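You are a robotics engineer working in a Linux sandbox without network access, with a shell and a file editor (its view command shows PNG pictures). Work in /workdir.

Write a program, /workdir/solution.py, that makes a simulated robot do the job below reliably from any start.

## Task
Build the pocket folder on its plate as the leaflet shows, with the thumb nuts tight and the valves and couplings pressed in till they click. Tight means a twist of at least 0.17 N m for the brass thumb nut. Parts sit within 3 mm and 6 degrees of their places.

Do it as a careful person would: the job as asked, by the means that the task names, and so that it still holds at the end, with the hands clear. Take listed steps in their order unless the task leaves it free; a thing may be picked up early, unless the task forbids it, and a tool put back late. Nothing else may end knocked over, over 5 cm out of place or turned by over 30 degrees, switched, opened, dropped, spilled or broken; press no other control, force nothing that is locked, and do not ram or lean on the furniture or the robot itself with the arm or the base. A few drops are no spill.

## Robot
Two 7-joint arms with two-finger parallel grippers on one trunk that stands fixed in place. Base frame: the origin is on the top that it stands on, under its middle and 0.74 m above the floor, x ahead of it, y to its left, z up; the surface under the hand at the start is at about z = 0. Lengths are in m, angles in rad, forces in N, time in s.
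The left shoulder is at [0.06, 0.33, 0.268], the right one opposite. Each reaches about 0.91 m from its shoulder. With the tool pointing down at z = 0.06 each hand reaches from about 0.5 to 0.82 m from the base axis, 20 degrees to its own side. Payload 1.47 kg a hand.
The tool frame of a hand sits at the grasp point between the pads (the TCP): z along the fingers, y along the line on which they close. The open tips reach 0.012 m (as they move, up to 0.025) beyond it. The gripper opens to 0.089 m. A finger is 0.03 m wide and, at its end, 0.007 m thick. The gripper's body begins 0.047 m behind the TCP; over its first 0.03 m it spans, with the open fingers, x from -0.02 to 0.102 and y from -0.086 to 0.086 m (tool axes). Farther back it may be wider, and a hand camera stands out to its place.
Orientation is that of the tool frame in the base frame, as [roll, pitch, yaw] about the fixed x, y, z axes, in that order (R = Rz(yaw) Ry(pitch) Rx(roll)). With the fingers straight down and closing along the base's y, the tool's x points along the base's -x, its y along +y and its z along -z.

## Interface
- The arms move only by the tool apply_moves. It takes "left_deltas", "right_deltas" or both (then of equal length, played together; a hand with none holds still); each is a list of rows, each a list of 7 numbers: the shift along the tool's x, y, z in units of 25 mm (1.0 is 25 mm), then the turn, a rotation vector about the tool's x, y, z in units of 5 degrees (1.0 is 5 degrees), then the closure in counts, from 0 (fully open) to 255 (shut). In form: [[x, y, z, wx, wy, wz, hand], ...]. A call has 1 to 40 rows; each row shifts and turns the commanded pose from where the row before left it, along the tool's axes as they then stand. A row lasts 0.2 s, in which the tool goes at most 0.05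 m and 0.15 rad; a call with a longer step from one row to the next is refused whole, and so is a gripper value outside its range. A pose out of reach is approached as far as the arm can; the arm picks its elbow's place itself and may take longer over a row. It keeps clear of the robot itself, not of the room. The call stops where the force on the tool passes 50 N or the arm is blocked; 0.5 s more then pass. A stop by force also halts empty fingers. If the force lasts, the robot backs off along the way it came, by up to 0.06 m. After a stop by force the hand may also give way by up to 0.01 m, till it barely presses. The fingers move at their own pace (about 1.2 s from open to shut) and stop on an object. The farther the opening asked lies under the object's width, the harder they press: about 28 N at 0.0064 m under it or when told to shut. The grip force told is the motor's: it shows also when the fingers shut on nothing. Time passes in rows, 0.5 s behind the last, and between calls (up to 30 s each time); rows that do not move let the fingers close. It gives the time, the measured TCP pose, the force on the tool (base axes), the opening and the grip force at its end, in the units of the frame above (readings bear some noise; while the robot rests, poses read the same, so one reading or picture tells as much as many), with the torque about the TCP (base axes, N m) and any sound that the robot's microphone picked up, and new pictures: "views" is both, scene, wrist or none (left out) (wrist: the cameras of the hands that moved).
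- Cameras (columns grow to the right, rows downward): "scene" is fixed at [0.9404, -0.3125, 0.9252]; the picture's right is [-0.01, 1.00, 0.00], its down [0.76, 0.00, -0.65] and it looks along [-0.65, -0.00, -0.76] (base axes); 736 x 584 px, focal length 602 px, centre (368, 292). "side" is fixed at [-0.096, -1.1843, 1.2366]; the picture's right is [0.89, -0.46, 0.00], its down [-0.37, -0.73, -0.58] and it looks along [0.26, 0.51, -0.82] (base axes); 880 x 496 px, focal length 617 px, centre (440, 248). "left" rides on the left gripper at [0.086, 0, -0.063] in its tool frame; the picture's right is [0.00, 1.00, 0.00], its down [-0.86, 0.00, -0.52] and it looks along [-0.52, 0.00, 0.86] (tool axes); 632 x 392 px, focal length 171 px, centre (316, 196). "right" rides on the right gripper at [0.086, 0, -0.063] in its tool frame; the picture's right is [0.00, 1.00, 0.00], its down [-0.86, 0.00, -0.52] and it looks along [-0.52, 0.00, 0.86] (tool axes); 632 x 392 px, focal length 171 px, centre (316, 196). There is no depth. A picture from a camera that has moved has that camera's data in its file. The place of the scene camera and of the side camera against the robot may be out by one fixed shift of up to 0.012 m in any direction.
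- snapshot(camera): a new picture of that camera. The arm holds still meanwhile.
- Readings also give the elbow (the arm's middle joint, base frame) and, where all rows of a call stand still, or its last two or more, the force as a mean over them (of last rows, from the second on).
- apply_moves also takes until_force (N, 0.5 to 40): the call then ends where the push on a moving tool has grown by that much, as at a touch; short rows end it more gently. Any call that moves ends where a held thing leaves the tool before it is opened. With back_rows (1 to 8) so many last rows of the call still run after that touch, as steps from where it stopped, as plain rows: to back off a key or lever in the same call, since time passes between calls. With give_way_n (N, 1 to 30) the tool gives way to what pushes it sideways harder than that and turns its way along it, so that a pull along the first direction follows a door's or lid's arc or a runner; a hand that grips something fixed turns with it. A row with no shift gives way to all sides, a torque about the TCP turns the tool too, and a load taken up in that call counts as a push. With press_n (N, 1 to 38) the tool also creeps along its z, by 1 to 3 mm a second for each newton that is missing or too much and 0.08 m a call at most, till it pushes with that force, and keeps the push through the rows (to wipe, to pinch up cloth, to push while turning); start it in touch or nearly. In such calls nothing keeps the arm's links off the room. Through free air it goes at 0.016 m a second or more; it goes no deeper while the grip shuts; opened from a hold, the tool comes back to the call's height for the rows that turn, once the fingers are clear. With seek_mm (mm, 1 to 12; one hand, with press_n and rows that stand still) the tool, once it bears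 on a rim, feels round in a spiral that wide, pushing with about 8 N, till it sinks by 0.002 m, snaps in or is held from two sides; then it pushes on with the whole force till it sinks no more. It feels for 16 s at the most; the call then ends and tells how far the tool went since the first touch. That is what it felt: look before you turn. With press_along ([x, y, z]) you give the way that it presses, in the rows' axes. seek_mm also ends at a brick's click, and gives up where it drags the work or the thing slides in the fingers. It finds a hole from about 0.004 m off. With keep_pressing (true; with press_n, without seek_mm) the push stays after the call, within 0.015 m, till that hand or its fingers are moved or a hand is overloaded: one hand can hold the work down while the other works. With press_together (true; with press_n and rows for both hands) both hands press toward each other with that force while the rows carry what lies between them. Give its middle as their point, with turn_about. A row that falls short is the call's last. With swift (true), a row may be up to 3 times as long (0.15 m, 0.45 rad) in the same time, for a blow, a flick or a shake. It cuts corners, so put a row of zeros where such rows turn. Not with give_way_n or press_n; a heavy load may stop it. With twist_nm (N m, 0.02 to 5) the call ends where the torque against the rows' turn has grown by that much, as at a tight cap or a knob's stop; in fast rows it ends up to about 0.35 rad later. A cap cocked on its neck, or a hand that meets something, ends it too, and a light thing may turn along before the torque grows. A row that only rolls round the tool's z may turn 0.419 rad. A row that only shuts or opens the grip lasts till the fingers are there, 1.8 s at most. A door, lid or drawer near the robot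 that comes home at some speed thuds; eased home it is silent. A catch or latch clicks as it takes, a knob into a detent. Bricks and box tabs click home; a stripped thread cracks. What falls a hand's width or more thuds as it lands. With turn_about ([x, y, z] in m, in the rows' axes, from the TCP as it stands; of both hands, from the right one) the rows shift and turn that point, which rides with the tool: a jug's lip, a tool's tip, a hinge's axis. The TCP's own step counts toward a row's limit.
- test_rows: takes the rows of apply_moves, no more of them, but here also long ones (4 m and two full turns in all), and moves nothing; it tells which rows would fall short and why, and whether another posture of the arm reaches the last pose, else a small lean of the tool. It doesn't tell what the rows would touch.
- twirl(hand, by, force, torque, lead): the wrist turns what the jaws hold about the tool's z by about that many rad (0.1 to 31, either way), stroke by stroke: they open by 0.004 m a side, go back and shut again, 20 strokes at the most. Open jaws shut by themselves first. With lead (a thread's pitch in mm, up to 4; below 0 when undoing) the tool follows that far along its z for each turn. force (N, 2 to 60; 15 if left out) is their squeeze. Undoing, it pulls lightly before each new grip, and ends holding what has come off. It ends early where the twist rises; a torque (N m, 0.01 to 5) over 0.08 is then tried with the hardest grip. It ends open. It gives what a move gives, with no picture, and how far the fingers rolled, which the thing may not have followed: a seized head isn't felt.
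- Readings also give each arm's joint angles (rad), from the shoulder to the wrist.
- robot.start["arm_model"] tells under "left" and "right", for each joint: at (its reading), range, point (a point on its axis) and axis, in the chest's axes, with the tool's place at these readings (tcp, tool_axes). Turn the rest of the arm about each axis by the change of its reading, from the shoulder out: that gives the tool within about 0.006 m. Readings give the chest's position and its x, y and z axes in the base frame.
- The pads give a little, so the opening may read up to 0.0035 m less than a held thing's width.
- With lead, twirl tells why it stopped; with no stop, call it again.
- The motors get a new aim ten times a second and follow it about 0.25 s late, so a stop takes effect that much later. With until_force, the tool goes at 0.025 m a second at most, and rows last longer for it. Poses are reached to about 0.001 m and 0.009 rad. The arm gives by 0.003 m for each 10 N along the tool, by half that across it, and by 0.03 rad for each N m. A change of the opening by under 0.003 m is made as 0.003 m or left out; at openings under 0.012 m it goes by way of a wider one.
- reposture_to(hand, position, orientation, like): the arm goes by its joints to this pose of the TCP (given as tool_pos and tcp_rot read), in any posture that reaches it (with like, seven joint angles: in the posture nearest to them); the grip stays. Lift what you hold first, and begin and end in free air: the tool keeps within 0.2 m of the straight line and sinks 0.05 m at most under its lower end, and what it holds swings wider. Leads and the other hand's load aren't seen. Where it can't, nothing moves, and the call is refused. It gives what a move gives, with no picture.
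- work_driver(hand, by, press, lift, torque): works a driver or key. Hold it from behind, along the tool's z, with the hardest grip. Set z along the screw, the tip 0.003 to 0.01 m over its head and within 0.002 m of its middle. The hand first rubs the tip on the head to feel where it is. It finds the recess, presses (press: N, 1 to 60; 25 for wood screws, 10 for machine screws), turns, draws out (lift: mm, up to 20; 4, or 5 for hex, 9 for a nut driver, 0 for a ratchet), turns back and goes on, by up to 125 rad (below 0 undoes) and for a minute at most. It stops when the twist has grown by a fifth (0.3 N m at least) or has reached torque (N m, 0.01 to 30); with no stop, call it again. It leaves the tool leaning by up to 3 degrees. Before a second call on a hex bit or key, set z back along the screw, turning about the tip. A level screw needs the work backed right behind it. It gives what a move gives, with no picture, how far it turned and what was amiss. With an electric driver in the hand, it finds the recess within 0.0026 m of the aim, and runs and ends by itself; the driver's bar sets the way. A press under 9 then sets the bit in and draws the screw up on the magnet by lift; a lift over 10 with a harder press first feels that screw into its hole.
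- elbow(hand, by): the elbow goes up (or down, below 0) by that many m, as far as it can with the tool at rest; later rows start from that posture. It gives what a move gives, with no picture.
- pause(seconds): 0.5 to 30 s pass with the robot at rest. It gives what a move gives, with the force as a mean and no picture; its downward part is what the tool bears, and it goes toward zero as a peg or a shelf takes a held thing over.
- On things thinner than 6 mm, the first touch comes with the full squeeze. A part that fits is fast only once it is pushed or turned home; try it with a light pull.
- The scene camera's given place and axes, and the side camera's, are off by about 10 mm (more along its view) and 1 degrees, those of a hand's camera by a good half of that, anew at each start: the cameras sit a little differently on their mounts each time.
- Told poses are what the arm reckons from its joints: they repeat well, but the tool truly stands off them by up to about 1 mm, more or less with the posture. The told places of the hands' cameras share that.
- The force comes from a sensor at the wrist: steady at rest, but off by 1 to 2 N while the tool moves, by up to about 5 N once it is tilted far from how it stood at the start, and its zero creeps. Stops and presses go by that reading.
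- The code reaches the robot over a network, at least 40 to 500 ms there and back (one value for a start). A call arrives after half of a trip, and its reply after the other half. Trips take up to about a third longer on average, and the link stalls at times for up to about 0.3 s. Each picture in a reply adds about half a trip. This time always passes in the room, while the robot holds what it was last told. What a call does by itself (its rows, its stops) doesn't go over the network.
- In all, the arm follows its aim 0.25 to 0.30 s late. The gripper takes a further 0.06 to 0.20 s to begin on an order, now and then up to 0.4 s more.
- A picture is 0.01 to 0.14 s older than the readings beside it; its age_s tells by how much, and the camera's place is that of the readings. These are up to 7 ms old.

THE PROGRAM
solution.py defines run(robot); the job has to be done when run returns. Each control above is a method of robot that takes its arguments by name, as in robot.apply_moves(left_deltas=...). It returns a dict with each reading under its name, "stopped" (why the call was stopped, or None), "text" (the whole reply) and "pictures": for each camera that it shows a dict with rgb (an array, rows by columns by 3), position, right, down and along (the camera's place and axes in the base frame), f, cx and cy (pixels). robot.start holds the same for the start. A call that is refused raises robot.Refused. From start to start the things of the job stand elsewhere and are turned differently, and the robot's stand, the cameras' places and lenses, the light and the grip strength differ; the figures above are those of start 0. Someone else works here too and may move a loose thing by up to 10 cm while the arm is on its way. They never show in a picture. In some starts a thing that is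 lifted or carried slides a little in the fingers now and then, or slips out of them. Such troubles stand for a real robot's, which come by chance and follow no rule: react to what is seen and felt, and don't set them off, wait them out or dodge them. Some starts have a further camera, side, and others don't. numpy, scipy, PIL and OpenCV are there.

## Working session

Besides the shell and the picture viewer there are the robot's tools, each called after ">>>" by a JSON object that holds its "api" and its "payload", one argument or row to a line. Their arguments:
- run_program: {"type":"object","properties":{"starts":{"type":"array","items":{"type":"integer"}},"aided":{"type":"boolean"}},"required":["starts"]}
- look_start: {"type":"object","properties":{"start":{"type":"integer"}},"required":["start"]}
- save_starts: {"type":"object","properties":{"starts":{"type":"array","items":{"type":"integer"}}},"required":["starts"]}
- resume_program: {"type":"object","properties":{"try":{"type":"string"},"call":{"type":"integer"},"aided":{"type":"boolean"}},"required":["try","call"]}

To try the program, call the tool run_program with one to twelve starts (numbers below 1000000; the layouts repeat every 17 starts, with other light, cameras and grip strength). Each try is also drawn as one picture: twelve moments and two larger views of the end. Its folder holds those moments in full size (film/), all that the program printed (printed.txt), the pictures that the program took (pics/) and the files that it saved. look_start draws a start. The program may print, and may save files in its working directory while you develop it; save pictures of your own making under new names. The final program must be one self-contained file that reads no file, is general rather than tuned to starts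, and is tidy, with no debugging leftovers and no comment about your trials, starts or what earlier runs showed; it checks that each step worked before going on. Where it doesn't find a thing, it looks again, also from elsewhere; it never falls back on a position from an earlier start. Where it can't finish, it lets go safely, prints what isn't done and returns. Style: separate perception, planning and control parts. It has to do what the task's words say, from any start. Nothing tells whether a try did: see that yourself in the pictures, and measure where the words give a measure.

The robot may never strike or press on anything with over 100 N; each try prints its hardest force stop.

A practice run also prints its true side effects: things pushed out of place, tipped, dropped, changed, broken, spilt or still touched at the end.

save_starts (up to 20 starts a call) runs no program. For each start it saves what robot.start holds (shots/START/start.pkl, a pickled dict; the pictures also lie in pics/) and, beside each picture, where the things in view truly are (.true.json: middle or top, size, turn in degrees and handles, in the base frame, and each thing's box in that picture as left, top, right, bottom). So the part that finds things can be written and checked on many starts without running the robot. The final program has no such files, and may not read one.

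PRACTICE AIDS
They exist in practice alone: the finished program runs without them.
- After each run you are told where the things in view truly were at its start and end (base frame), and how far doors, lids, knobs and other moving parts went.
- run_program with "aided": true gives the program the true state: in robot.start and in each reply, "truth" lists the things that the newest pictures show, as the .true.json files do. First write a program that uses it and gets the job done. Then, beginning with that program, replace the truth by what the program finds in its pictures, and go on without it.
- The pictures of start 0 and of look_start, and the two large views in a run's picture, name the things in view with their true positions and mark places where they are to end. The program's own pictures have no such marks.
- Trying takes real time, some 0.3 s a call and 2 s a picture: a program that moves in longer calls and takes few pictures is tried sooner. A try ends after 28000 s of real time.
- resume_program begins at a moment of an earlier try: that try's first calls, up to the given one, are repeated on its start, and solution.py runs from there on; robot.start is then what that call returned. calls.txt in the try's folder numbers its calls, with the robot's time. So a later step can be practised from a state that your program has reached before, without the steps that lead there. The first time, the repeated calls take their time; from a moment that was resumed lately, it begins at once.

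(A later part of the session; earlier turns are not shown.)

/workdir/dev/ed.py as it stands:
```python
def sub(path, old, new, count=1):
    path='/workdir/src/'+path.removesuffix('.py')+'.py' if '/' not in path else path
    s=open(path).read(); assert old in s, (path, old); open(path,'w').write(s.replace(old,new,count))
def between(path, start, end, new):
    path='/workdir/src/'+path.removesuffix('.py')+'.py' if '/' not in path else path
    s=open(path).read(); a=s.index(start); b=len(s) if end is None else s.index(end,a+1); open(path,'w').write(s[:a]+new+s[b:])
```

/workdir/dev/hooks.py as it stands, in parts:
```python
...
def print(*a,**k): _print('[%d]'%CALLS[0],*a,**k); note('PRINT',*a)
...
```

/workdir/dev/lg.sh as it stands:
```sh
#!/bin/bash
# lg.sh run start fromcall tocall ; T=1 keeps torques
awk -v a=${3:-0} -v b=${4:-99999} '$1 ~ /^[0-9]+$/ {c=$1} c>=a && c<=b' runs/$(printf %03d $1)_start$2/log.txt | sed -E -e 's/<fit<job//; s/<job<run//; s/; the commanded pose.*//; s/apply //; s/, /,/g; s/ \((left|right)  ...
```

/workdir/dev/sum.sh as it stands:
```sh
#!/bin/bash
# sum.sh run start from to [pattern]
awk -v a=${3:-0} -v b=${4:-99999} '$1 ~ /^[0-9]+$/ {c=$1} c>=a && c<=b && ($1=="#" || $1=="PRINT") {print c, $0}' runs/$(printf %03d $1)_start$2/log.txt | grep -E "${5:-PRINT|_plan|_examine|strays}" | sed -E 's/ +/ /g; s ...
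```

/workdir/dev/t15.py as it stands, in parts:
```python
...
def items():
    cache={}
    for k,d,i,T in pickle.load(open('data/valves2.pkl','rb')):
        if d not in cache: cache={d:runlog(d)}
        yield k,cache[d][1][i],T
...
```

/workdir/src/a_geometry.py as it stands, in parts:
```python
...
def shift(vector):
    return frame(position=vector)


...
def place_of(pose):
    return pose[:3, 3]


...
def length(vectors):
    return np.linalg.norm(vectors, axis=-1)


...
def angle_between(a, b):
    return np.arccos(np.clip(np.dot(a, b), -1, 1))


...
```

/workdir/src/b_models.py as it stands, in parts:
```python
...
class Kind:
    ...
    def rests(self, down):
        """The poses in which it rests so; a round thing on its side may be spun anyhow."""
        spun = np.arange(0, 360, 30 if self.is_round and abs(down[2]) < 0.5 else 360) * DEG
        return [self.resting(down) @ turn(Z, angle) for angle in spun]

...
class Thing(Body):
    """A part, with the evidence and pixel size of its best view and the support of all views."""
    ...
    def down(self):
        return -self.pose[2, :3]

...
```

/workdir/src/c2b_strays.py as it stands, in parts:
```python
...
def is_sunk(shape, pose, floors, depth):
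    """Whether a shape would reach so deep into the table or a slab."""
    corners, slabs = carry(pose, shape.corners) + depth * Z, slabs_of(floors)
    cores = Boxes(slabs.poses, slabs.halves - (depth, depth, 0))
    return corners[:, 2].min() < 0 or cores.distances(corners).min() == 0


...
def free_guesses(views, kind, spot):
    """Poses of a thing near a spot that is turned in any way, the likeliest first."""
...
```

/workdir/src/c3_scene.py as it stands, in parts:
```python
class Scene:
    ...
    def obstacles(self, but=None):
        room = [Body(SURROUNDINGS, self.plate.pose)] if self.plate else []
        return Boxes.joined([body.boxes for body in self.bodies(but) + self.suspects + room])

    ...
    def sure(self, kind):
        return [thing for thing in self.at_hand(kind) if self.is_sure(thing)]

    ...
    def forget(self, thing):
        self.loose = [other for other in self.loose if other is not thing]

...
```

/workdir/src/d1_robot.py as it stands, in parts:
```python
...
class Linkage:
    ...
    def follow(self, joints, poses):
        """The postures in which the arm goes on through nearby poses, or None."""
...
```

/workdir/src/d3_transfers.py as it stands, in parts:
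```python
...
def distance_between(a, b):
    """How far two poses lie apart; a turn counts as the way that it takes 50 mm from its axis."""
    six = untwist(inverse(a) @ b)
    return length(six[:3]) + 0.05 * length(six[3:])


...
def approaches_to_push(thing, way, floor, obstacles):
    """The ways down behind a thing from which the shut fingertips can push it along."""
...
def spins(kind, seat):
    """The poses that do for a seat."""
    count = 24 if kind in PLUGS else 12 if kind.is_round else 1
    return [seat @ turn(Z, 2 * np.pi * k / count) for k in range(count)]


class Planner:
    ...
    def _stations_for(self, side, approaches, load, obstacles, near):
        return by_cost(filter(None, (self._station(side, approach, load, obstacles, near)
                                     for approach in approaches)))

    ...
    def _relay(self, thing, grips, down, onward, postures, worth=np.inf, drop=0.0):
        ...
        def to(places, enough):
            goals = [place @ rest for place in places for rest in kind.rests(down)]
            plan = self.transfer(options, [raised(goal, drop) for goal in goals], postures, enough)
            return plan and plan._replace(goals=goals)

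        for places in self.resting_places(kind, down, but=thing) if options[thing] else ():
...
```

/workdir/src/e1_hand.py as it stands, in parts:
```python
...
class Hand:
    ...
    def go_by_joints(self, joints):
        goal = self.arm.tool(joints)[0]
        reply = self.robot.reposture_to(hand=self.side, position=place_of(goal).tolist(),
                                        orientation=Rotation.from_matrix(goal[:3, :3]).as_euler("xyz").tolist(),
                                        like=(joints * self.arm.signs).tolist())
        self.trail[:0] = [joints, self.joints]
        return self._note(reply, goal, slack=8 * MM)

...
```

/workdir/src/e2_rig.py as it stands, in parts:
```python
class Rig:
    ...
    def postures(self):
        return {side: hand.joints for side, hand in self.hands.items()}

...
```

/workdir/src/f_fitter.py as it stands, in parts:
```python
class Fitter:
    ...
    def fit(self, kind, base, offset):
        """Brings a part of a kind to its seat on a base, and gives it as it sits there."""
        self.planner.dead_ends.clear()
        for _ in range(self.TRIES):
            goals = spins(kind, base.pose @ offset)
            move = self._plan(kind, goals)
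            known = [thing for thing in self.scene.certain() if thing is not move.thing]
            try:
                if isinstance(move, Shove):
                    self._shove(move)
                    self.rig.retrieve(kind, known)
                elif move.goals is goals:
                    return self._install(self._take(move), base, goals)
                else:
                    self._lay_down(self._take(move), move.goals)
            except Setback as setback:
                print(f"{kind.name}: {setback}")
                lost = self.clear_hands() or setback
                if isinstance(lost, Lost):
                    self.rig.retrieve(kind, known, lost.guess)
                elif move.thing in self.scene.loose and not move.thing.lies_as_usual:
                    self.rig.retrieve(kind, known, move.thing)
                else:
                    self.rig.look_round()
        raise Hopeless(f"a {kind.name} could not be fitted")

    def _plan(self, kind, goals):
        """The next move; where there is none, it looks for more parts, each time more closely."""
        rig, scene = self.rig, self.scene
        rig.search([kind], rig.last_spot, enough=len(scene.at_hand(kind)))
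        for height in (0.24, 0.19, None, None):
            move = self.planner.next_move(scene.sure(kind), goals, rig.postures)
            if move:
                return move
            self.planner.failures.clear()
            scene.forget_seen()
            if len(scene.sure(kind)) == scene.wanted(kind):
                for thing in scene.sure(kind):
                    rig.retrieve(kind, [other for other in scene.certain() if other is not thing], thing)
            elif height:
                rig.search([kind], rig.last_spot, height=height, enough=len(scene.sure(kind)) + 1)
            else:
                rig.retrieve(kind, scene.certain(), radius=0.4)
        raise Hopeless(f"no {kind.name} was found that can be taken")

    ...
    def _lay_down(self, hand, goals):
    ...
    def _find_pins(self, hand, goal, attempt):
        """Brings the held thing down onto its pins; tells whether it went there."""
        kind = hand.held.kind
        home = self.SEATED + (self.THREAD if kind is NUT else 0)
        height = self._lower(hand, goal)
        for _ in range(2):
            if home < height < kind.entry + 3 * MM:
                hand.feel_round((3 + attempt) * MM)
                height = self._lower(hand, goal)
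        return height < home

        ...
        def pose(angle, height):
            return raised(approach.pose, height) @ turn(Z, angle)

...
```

```bash
cd /workdir; grep -n "def distance_between" -A6 src/*.py; cat > /tmp/e.py <<'EOF'
exec(open('/workdir/dev/ed.py').read())
sub('f_fitter','''            goals = spins(kind, base.pose @ offset)
            move = self._plan(kind, goals)
''','''            goals = spins(kind, base.pose @ offset)
            for thing in self.scene.sure(kind):
                if self._is_on_pins(thing, goals[0]):
                    return self._accept(thing, goals[0])
            move = self._plan(kind, goals)
''')
sub('f_fitter','''    def _plan(self, kind, goals):
''','''    def _is_on_pins(self, thing, goal):
        """Whether a part that is held to be loose has come to sit in its place all the same."""
        if thing.kind is not NUT:
            return thing.kind not in PLUGS and distance_between(thing.pose, goal) < self.SEATED
        off = place_of(thing.pose - goal)
        return length(off[:2]) < 5 * MM and abs(off[2]) < self.THREAD + self.SEATED \\
            and angle_between(thing.pose[:3, 2], Z) < 6 * DEG

    def _accept(self, thing, goal):
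        self.scene.forget(thing)
        self.scene.fitted.append(Thing(thing.kind, shift(place_of(thing.pose - goal) * (1, 1, 0)) @ goal))
        return self.scene.fitted[-1]

    def _plan(self, kind, goals):
''')
sub('f_fitter','''            if home < height < kind.entry + 3 * MM:''','''            if home < height < kind.entry + (3 + 3 * attempt) * MM:''')
EOF
python /tmp/e.py; W=200 dev/lg.sh 45 144 548 566; W=200 dev/lg.sh 44 130 458 468
```

```text
src/d3_transfers.py:26:def distance_between(a, b):
src/d3_transfers.py-27-    """How far two poses lie apart; a turn counts as the way that it takes 50 mm from its axis."""
src/d3_transfers.py-28-    six = untwist(inverse(a) @ b)
src/d3_transfers.py-29-    return length(six[:3]) + 0.05 * length(six[3:])
src/d3_transfers.py-30-
src/d3_transfers.py-31-
src/d3_transfers.py-32-def pad_point(tilt, sunk, tip):
548 snap left _verify<tighten<run view 73
 # measure_seated ev 0.86 [ 0.1 0.7 -0. -0. 0. 0. ]
 # measure_seated ev 0.34 [ 0.4 0.4 -0. 0. 0. 0. ]
 # measure_seated ev 0.33 [ 0.5 0.8 -0. 0. 0. -0. ]
 # measure_seated ev 0.86 [-0.1 -0.7 -0. 0. -0. 0. ]
 # stands_at thumb nut True
 # search True lacks [('thumb nut',1)]
 # _plan thumb nut left c3.0 tilt-15 op12 at [ 0.189 -0.274 0.007] cpu 1.4
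549 1058s l set_opening<_go_to<_take [212.2 269.2 116.8] F [0.3,0.0,-0.4] w 0.034
550 1060s l repos travel<arrive<_go_to [462.4 131.5 187.9] F [1.8,0.2,-1.3] w 0.034 q [0.873,-0.108,-0.155,2.409,2.182,-0.284,-0.291]
551 1061s l repos travel<arrive<_go_to [ 459.2 -148.2 241.5] F [1.0,0.2,-0.6] w 0.034 q [0.939,0.169,-0.019,2.068,1.445,0.192,0.215]
552 1064s l repos travel<arrive<_go_to [ 236.2 -263.6 114.7] F [0.4,0.3,-0.2] w 0.034 q [0.911,0.735,0.408,1.382,-0.021,1.159,1.241]
553 1065s l reach<arrive<_go_to [ 208.5 -274. 88. ] F [0.3,0.6,-0.2] w 0.034
554 snap left _go_to<_take<fit view 74
 # confirm True ev 0.87 sup 162 [ 0.1886 -0.2736 0.0069]
555 1068s l reach<_take<fit [ 208.6 -274. 88.1] F [0.4,0.3,-0.3] w 0.034
556 1071s l reach<_take<fit [ 193. -273.3 29.8] F [0.5,0.3,0.0] w 0.034
557 1073s l set_opening<shut_on<squeeze [ 193. -273.4 30.1] F [-0.1,0.1,-0.6] w 0.0168
558 1074s l set_opening<_take<fit [ 192.9 -273.4 30. ] F [0.2,0.3,-0.4] w 0.0359
559 1076s l _take<fit<run [ 208.2 -273.8 88.2] F [0.2,0.3,-0.1] w 0.0359
PRINT thumb nut: the fingers shut to 16.8 mm,not 23.5 mm
560 1077s l lift<clear_hands<fit [ 208.3 -273.7 112.1] F [0.2,-0.1,-0.3] w 0.0359
561 1078s l _back_away<travel<park [ 236. -263.3 111.6] F [0.0,0.1,-0.3] w 0.0359
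562 1080s l repos travel<park<use [539.4 15. 192.6] F [0.5,-0.1,-0.3] w 0.0359 q [0.354,0.457,0.244,1.534,-0.016,1.246,0.937]
563 1081s l repos travel<park<use [572.5 396. 271.8] F [0.7,0.2,-0.2] w 0.0359 q [-0.218,0.185,0.105,1.677,-0.028,1.339,0.637]
564 1084s l repos travel<park<use [ 60.9 700.3 380.6] F [0.6,0.1,-0.1] w 0.0359 q [-1.34,-0.354,-0.178,1.951,-0.063,1.541,0.063]
565 1088s r repos travel<look<look_at [ 343.1 -455.7 264.2] F [0.3,0.6,0.1] w 0.0304 q [-1.272,-0.572,0.703,2.3,0.293,1.482,1.22]
566 1090s r repos travel<look<look_at [ 243.7 -254. 100.6] F [-0.1,0.6,0.8] w 0.0304 q [-0.843,-0.812,1.295,2.651,0.564,1.431,2.461]
458 927s l repos travel<arrive<_go_to [277.2 -40.8 113.3] F [-0.2,1.2,-0.6] w 0.0344 q [0.696,0.042,0.344,2.354,-0.023,0.747,1.054]
459 928s l reach<arrive<_go_to [276.9 -40.7 73.4] F [-0.3,1.1,-0.7] w 0.0344
460 snap left _go_to<_take<fit view 76
 # confirm True ev 0.85 sup 365 [ 0.2795 -0.0355 0.0069] cpu 1.2
461 932s l reach<_take<fit [279.6 -35.9 73.6] F [-0.2,1.1,-0.8] w 0.0344
462 935s l reach<_take<fit [279.7 -35.2 28.4] F [-0.2,1.1,-0.6] w 0.0344
463 936s l set_opening<shut_on<squeeze [279.7 -35.3 28.5] F [-0.1,1.0,-0.6] w 0.0164
464 938s l set_opening<_take<fit [279.7 -35.2 28.4] F [-0.1,1.0,-0.6] w 0.0353
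465 939s l _take<fit<run [279.8 -35.3 73.4] F [-0.3,0.9,-0.7] w 0.0353
PRINT thumb nut: the fingers shut to 16.4 mm,not 23.5 mm
466 941s l lift<clear_hands<fit [279.6 -35.7 109.2] F [-0.1,1.1,-0.7] w 0.0353
467 943s l repos travel<look<look_at [260.2 -72.4 101.6] F [0.3,0.8,-0.6] w 0.0353 q [1.297,0.382,-0.005,1.93,-0.396,1.251,2.546]
468 945s l look<look_at<look_round [260.1 -72.3 101.6] F [0.4,0.8,-0.7] w 0.0353
```

```bash
cd /workdir; W=150 dev/sum.sh 45 144 566 590 "PRINT|_plan|_examine|confirm"; W=150 dev/sum.sh 44 130 467 500 "PRINT|_plan|_examine|confirm"; cat runs/045_start138/printed.txt runs/045_start146/printed.txt runs/045_start148/printed.txt;  W=200 dev/lg.sh 45 148 300 318
```

```text
568 _plan thumb nut left c4.3 tilt-38 op12 at [.178 -.332 .007] cpu 1.6
576 confirm True ev .80 sup 41 [.1767 -.3329 .007]
469 _plan thumb nut left c1.4 tilt0 op12 at [.365 -.144 .007]
472 confirm True ev .88 sup 343 [.3657 -.1435 .0068] cpu 1.5
[626] thumb nut: the left hand fell short of its goal
[638] thumb nut: the left hand fell short of its goal
[650] thumb nut: the left hand fell short of its goal
[664] thumb nut: the left hand fell short of its goal
[1145] green coupling: it has been laid down and must be looked at anew
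[1215] The folder is built.
[1215] fitted 20, clock 2207 cpu 228 real 2407 views 106
[887] valve: the left hand met something on its way
[907] valve: the left hand met something on its way
[1125] The folder is built.
[1125] fitted 20, clock 2538 cpu 170 real 2630 views 100
[306] cylinder: the left hand met something on its way
[316] cylinder: the left hand met something on its way
[1054] The folder is built.
[1054] fitted 20, clock 2141 cpu 153 real 2272 views 107
300 629s l repos travel<arrive<_go_to [219.6 83.5 134.3] F [-1.3,-0.3,-0.3] w 0.0673 q [-0.688,0.396,1.487,2.327,0.016,1.358,-1.852]
301 631s l repos travel<arrive<_go_to [128.4 22.1 122.3] F [-1.1,-0.5,0.3] w 0.0673 q [-0.745,0.644,1.66,2.578,0.093,0.965,-2.011]
302 633s l reach<arrive<_go_to [128.1 21.6 79.2] F [-0.9,-0.2,-0.3] w 0.0673
303 snap left _go_to<_take<fit view 55
 # confirm True ev 0.83 sup 778 [0.0953 0. 0.0146] cpu 1.3
304 636s l reach<_take<fit [128.4 20.7 79.3] F [-1.1,-0.5,0.4] w 0.0673
305 639s l reach<_take<fit [94.6 14.5 46.3] F [-1.0,-0.3,0.2] w 0.0673 stopped in row 3: touch
306 641s l _take<fit<run [128.5 22.4 78.7] F [-0.9,-0.5,0.3] w 0.0673
PRINT cylinder: the left hand met something on its way
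307 642s l lift<clear_hands<fit [128.4 22.5 109.2] F [-1.3,-0.8,0.3] w 0.0673
308 644s l repos travel<look<look_at [170.7 22.7 101.9] F [-1.3,-0.4,0.2] w 0.0673 q [-0.661,0.55,1.623,2.508,-0.105,0.967,-2.016]
309 645s l look<look_at<look_round [171. 22.7 102.2] F [-1.1,-0.2,0.3] w 0.0673
310 snap left look<look_at<look_round view 56
 # search True lacks []
 # _plan RELAY down [-0. -0. -1.] cylinder left c10.4 tilt45 op12 at [0.095 0. 0.015] cpu 3.8
311 653s l repos travel<arrive<_go_to [127.6 20.9 123. ] F [-0.7,-0.3,0.0] w 0.0673 q [-0.784,0.445,1.712,2.569,0.321,1.002,-2.197]
312 654s l reach<arrive<_go_to [128.1 20.4 79.3] F [-0.9,-0.6,0.5] w 0.0673
313 snap left _go_to<_take<fit view 57
 # confirm True ev 0.82 sup 999 [0.0919 0.0028 0.0146] cpu 1.3
314 658s l reach<_take<fit [126.3 20.1 78.9] F [-1.1,-0.4,0.0] w 0.0673
315 661s l reach<_take<fit [93.2 17.8 46.7] F [-1.3,0.0,0.2] w 0.0673 stopped in row 3: touch
316 662s l _take<fit<run [126.2 20.2 78.7] F [-1.3,-0.6,0.2] w 0.0673
PRINT cylinder: the left hand met something on its way
317 664s l lift<clear_hands<fit [126. 20.3 109.1] F [-1.2,-0.8,0.4] w 0.0673
318 666s l repos travel<look<look_at [163. -1.4 101.9] F [-1.0,-0.8,-0.2] w 0.0673 q [-0.091,0.4,1.23,2.265,-0.054,1.18,-2.438]
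```

```bash
cd /workdir; awk 'length>110 {print FILENAME":"FNR": "$0}' src/*.py; cat dev/spies.py | head -40; cat solution.py; cat dev/build.py
```

```text
src/c2_things.py:235:         freedom = np.array([0.1 if small else along, 0.2, along, 0.2, swing, 0.4]) * (MM, MM, MM, DEG, DEG, DEG)
src/c2b_strays.py:156:     poses = (pose for pose in free_guesses(views, kind, spot) if not is_sunk(kind.shape, pose, floors, 8 * MM))
src/d1_robot.py:33:     [(x, y, z, 8) for x, y in circle(51, (15, 0), 14) for z in (47, 77)] + [(0, 0, z, 53) for z in (108, 138)])
src/d3_transfers.py:87:     """The ways to take a thing however it lies on a floor, so as to set it on the table with a direction down."""
src/d3_transfers.py:111:                 costs[length(places - places[best]) < (3 if blocked else 5.5 if thing.kind in PLUGS else 7) * MM] = np.inf
src/d3_transfers.py:466:             for station in by_cost(station for side, near in postures.items() for station in self._stations_for(
src/d3_transfers.py:468:                 if self.arms[station.side].follow(station.low, [shift(way) @ station.approach.pose]) is not None:
src/e1_hand.py:168:                                         orientation=Rotation.from_matrix(goal[:3, :3]).as_euler("xyz").tolist(),
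src/f_fitter.py:365:                     return self._lay_down(hand, [place @ rest for place in places for rest in kind.rests(down)])
G=globals()
spy(Fitter,'_plan',lambda r,s,kind,goals: ('SHOVE ' if isinstance(r,Shove) else 'RELAY down %s '%np.round(r.goals[0][2,:3]*-1,1) if r.goals is not goals else '')+tdesc(r))
spy(Fitter,'_lower',lambda r,hand,goal:'height %.1f off %s'%(r/MM,six(goal,hand.load_pose)))
spy(Planner,'turnings',lambda r,*a:[(s.side,round(s.cost,1),round(x,1)) for s,x in r[:3]])
spy(Scene,'confirm',lambda r,s,view,thing:'%s ev %.2f sup %.0f %s'%(r,Outline(view,thing.shape,thing.pose).evidence(),thing.support,np.round(thing.middle,4)))
spy(G,'measure_in_hand',lambda r,view,held:'ev %.2f (was %.2f) moved %s'%(r[0],Outline(view,held.shape,view.tool@held.pose).evidence(),np.round(untwist(r[1]@inverse(held.pose))/[MM,MM,MM,DEG,DEG,DEG],1)))
spy(G,'measure_seated',lambda r,view,body,others:'ev %.2f %s'%(Outline(view,body.shape,r,others).evidence(),six(body.pose,r)))
spy(G,'stands_at',lambda r,view,thing,*a:'%s %s'%(thing.kind.name,r))
spy(Rig,'search',lambda r,s,*a:'%s lacks %s'%(r,[(k.name,s.scene.wanted(k)-len(s.scene.sure(k))) for k in KINDS if len(s.scene.sure(k))<s.scene.wanted(k)]))
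spy(Hand,'push',lambda r,s,f,low:'%s height %.1f'%(r,(s.pose[2,3]-low)/MM-2.5))
spy(Rig,'inspect',lambda r,s,t:'%s %s sup %.0f px %.2f ev %.2f %s'%(t.kind.name,np.round(t.middle,3),t.support,t.pixel/MM,t.evidence,'' if t in s.scene.loose else 'GONE'))
spy(Fitter,'_find_hole',lambda r,s,hand,goal:'%s off %s'%(r,six(goal,hand.load_pose)))
spy(Rig,'_examine',lambda r,s,g,o:'guess %s ev %.2f -> %s'%(np.round(g.middle,3),g.evidence,r and 'ev %.2f %s down %s floor %.1f'%(r.evidence,np.round(r.middle,3),np.round(r.down,2),r.floor/MM)))
spy(G,'strays',lambda r,*a:' '.join('%.2f@%s'%(t.evidence,np.round(t.middle[:2],2)) for t in r[:5]))
exec(open('/workdir/dev/hooks.py').read())
run=logged(run)
import glob
s=''.join(open(f).read() for f in sorted(glob.glob('/workdir/src/*.py')))
open('/workdir/solution.py','w').write(s); compile(s,'solution.py','exec'); print(len(s.split('\n')),'lines, longest',max(map(len,s.split('\n'))))
```

```bash
cd /workdir; sed -n 228,240p src/c2_things.py; echo ...; sed -n 28,35p src/d1_robot.py; echo ...; sed -n 84,120p src/d3_transfers.py; echo ...; sed -n 440,485p src/d3_transfers.py
```

```text
    A picture doesn't tell how far off a small round thing is, so that may only slide along its axis.
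    """
    small = held.kind.is_round
    axes = shift(carry(held.pose, held.kind.centre) * small) @ turn(Y, np.arctan2(*held.pose[[0, 2], 2]))

    def refined(start, along, swing):
        freedom = np.array([0.1 if small else along, 0.2, along, 0.2, swing, 0.4]) * (MM, MM, MM, DEG, DEG, DEG)
        pose = fit([view], held.shape, view.tool @ start, freedom, view.tool @ axes)
        swung = length(np.cross(pose[:3, 2], (view.tool @ held.pose)[:3, 2]))
        return Outline(view, held.shape, pose).evidence() - 0.4 * swung * small, inverse(view.tool) @ pose

    slips = [(0, 0, 0), (0, 4, 0), (0, -4, 0), (0, 8, 0), (0, 0, 12), (0, 0, -12), (4, 0, 0), (-4, 0, 0)]
...
MAST_BALLS = MM * np.array(
    [(0, 0, z, 25) for z in range(20, 130, 20)]
    + [(-8 - 152 * s, 0, 120 + 630 * s, 24) for s in np.linspace(0, 1, 24)] + [(-120, 0, 820, 80)])
# The robot keeps its grippers out of a collar round each foot that is wider than the foot.
COLLAR_BALLS = MM * np.array(
    [(x, y, z, 8) for x, y in circle(51, (15, 0), 14) for z in (47, 77)] + [(0, 0, z, 53) for z in (108, 138)])


...


def free_grips(thing, floor, down):
    """The ways to take a thing however it lies on a floor, so as to set it on the table with a direction down."""
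    lying, rests = raised(thing.pose, -floor), [raised(rest, DROP) for rest in thing.kind.rests(down)]
    for handle, sign, tilt in itertools.product(thing.kind.handles, (1, -1), np.arange(-6, 9) * 7.5 * DEG):
        axes = level_axes(sign * np.array(handle.axis), thing.down) @ turn(Y, tilt)
        fitting = [rest for rest in rests if is_workable(rest @ axes)]
        if abs(thing.down @ handle.axis) > (0.2 if thing.kind.is_round else 0.72) or not fitting:
            continue
        width = handle.width * MM
        patch = np.unique(list(itertools.product(*np.linspace(handle.low, handle.high, 13).T)), axis=0) * MM
        places, costs = holds(carry(inverse(axes), patch), carry(inverse(axes), thing.kind.centre),
                              tip_reach(width))

        def is_clear(pose):
            lowest = gripper(width).boxes.at(pose @ axes).floors().min()
            return lowest + places @ (pose @ axes)[2, :3] > 1.5 * MM

        costs[~(is_clear(lying) & np.any([is_clear(rest) for rest in fitting], 0))] = np.inf
        for _ in range(8):
            if costs.min(initial=np.inf) < 6:
                best = costs.argmin()
                tool = axes @ shift(places[best])
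                blocked = cuts(thing.shape, width + 2 * MM, tool)
                if not blocked:
                    yield Grip(costs[best] + abs(tilt) + 3 * (width > 0.05), tool, width)
                costs[length(places - places[best]) < (3 if blocked else 5.5 if thing.kind in PLUGS else 7) * MM] = np.inf


def is_workable(tool):
    """Whether the tool points down enough, with its fingers side by side."""
    return -tool[2, 2] > np.cos(MOST_LEAN) and abs(tool[2, 1]) < np.sin(MOST_ROLL)


def leanings(thing):
    """Directions part of the way from a thing's usual underside to its present one.
...

            plan = self._relay(thing, free_grips(thing, floor, down), down, onward, postures, drop=DROP)
            if plan:
                return plan
        return None

    def _shove(self, thing, postures):
        """A push that brings a thing out of a tight place to where it can be gripped, or None."""
        kind, obstacles, ways = thing.kind, self.scene.obstacles(but=thing), []
        floor = floor_at(self.scene.floors, thing.middle)
        grips = [grip for down, _ in way_stations(thing) for grip in free_grips(thing, floor, down)]
        grips = grips[::len(grips) // 16 + 1]

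        def freedom(way):
            moved = Thing(kind, shift(way) @ thing.pose)
            return np.mean([bool(approach_to_take(moved, grip, obstacles)) for grip in grips] or 0)

        least, now = min(thing.boxes.at(shift(2 * MM * Z)).gaps(obstacles, MM).min(), 0) - MM, freedom(0 * Z)
        for (x, y), distance in itertools.product(circle(1, corners=24), (0.02, 0.035, 0.05)):
            way = distance * np.array([x, y, 0])
            swept = thing.boxes.at([shift(share * way + 2 * MM * Z) for share in np.linspace(0.2, 1, 5)])
            if swept.gaps(obstacles, MM).min() > least and freedom(way) > now:
                ways.append((20 * distance - 4 * freedom(way), way))
        self._stations.clear()
        for cost, way in by_cost(ways):
            approaches = by_cost(approaches_to_push(thing, way, floor, obstacles))
            for station in by_cost(station for side, near in postures.items() for station in self._stations_for(
                    side, approaches[:6], None, self.scene.obstacles(), near)):
                if self.arms[station.side].follow(station.low, [shift(way) @ station.approach.pose]) is not None:
                    return Shove(cost + station.cost, thing, station, way)
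        return None

    def next_move(self, things, goals, postures):
        """The next move that brings one of the things toward a goal, or None."""
        return self._least_daring(lambda: self._best_move(things, goals, postures))

    def _best_move(self, things, goals, postures):
        """What lies amiss comes first; a thing is only shoved where it can't be taken."""
        groups = [[thing] for thing in things if not thing.lies_as_usual]
        for group in groups + [[thing for thing in things if thing.lies_as_usual]]:
            move = self._onward([thing for thing in group if thing.lean < 30 * DEG], goals, postures)
            for remedy, thing in itertools.product((self._righting, self._shove), group):
                move = move or remedy(thing, postures)
            if move:
                return move
        return None
```

```bash
cd /workdir; cat > /tmp/e.py <<'EOF'
exec(open('/workdir/dev/ed.py').read())
sub('c2_things','''        freedom = np.array([0.1 if small else along, 0.2, along, 0.2, swing, 0.4]) * (MM, MM, MM, DEG, DEG, DEG)
''','''        freedom = np.repeat([MM, DEG], 3) * (0.1 if small else along, 0.2, along, 0.2, swing, 0.4)
''')
sub('c2b_strays','''    poses = (pose for pose in free_guesses(views, kind, spot) if not is_sunk(kind.shape, pose, floors, 8 * MM))
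''','''    poses = (pose for pose in free_guesses(views, kind, spot)
             if not is_sunk(kind.shape, pose, floors, 8 * MM))
''')
sub('d1_robot','''for z in (47, 77)] + [(0, 0, z, 53) for z in (108, 138)])''','''for z in (47, 77)]
    + [(0, 0, z, 53) for z in (108, 138)])''')
sub('d3_transfers','''"""The ways to take a thing however it lies on a floor, so as to set it on the table with a direction down."""''','''"""The ways to take a thing however it lies on a floor, so as to lay it with a direction down."""''')
sub('d3_transfers','''                costs[length(places - places[best]) < (3 if blocked else 5.5 if thing.kind in PLUGS else 7) * MM] = np.inf
''','''                apart = 3 if blocked else 5.5 if thing.kind in PLUGS else 7
                costs[length(places - places[best]) < apart * MM] = np.inf
''')
sub('d3_transfers','''            approaches = by_cost(approaches_to_push(thing, way, floor, obstacles))
            for station in by_cost(station for side, near in postures.items() for station in self._stations_for(
                    side, approaches[:6], None, self.scene.obstacles(), near)):
                if self.arms[station.side].follow(station.low, [shift(way) @ station.approach.pose]) is not None:
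''','''            approaches = by_cost(approaches_to_push(thing, way, floor, obstacles))[:6]
            stations = [self._stations_for(side, approaches, None, self.scene.obstacles(), near)
                        for side, near in postures.items()]
            for station in by_cost(itertools.chain(*stations)):
                pushed = shift(way) @ station.approach.pose
                if self.arms[station.side].follow(station.low, [pushed]) is not None:
''')
sub('e1_hand','''        reply = self.robot.reposture_to(hand=self.side, position=place_of(goal).tolist(),
                                        orientation=Rotation.from_matrix(goal[:3, :3]).as_euler("xyz").tolist(),
                                        like=(joints * self.arm.signs).tolist())
''','''        angles = Rotation.from_matrix(goal[:3, :3]).as_euler("xyz")
        reply = self.robot.reposture_to(hand=self.side, position=place_of(goal).tolist(),
                                        orientation=angles.tolist(), like=(joints * self.arm.signs).tolist())
''')
sub('f_fitter','''                try:
                    return self._lay_down(hand, [place @ rest for place in places for rest in kind.rests(down)])
''','''                goals = [place @ rest for place in places for rest in kind.rests(down)]
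                try:
                    return self._lay_down(hand, goals)
''')
EOF
python /tmp/e.py; awk 'length>110 {print FILENAME":"FNR": "$0}' src/*.py; cp -r src bak/src16; OMP_NUM_THREADS=1 python -c "exec(open('/workdir/dev/rl.py').read()); print('ok')"; df -h /workdir | tail -1
```

```text
ok
/dev/vda        252G   11G   71G  13% /
```

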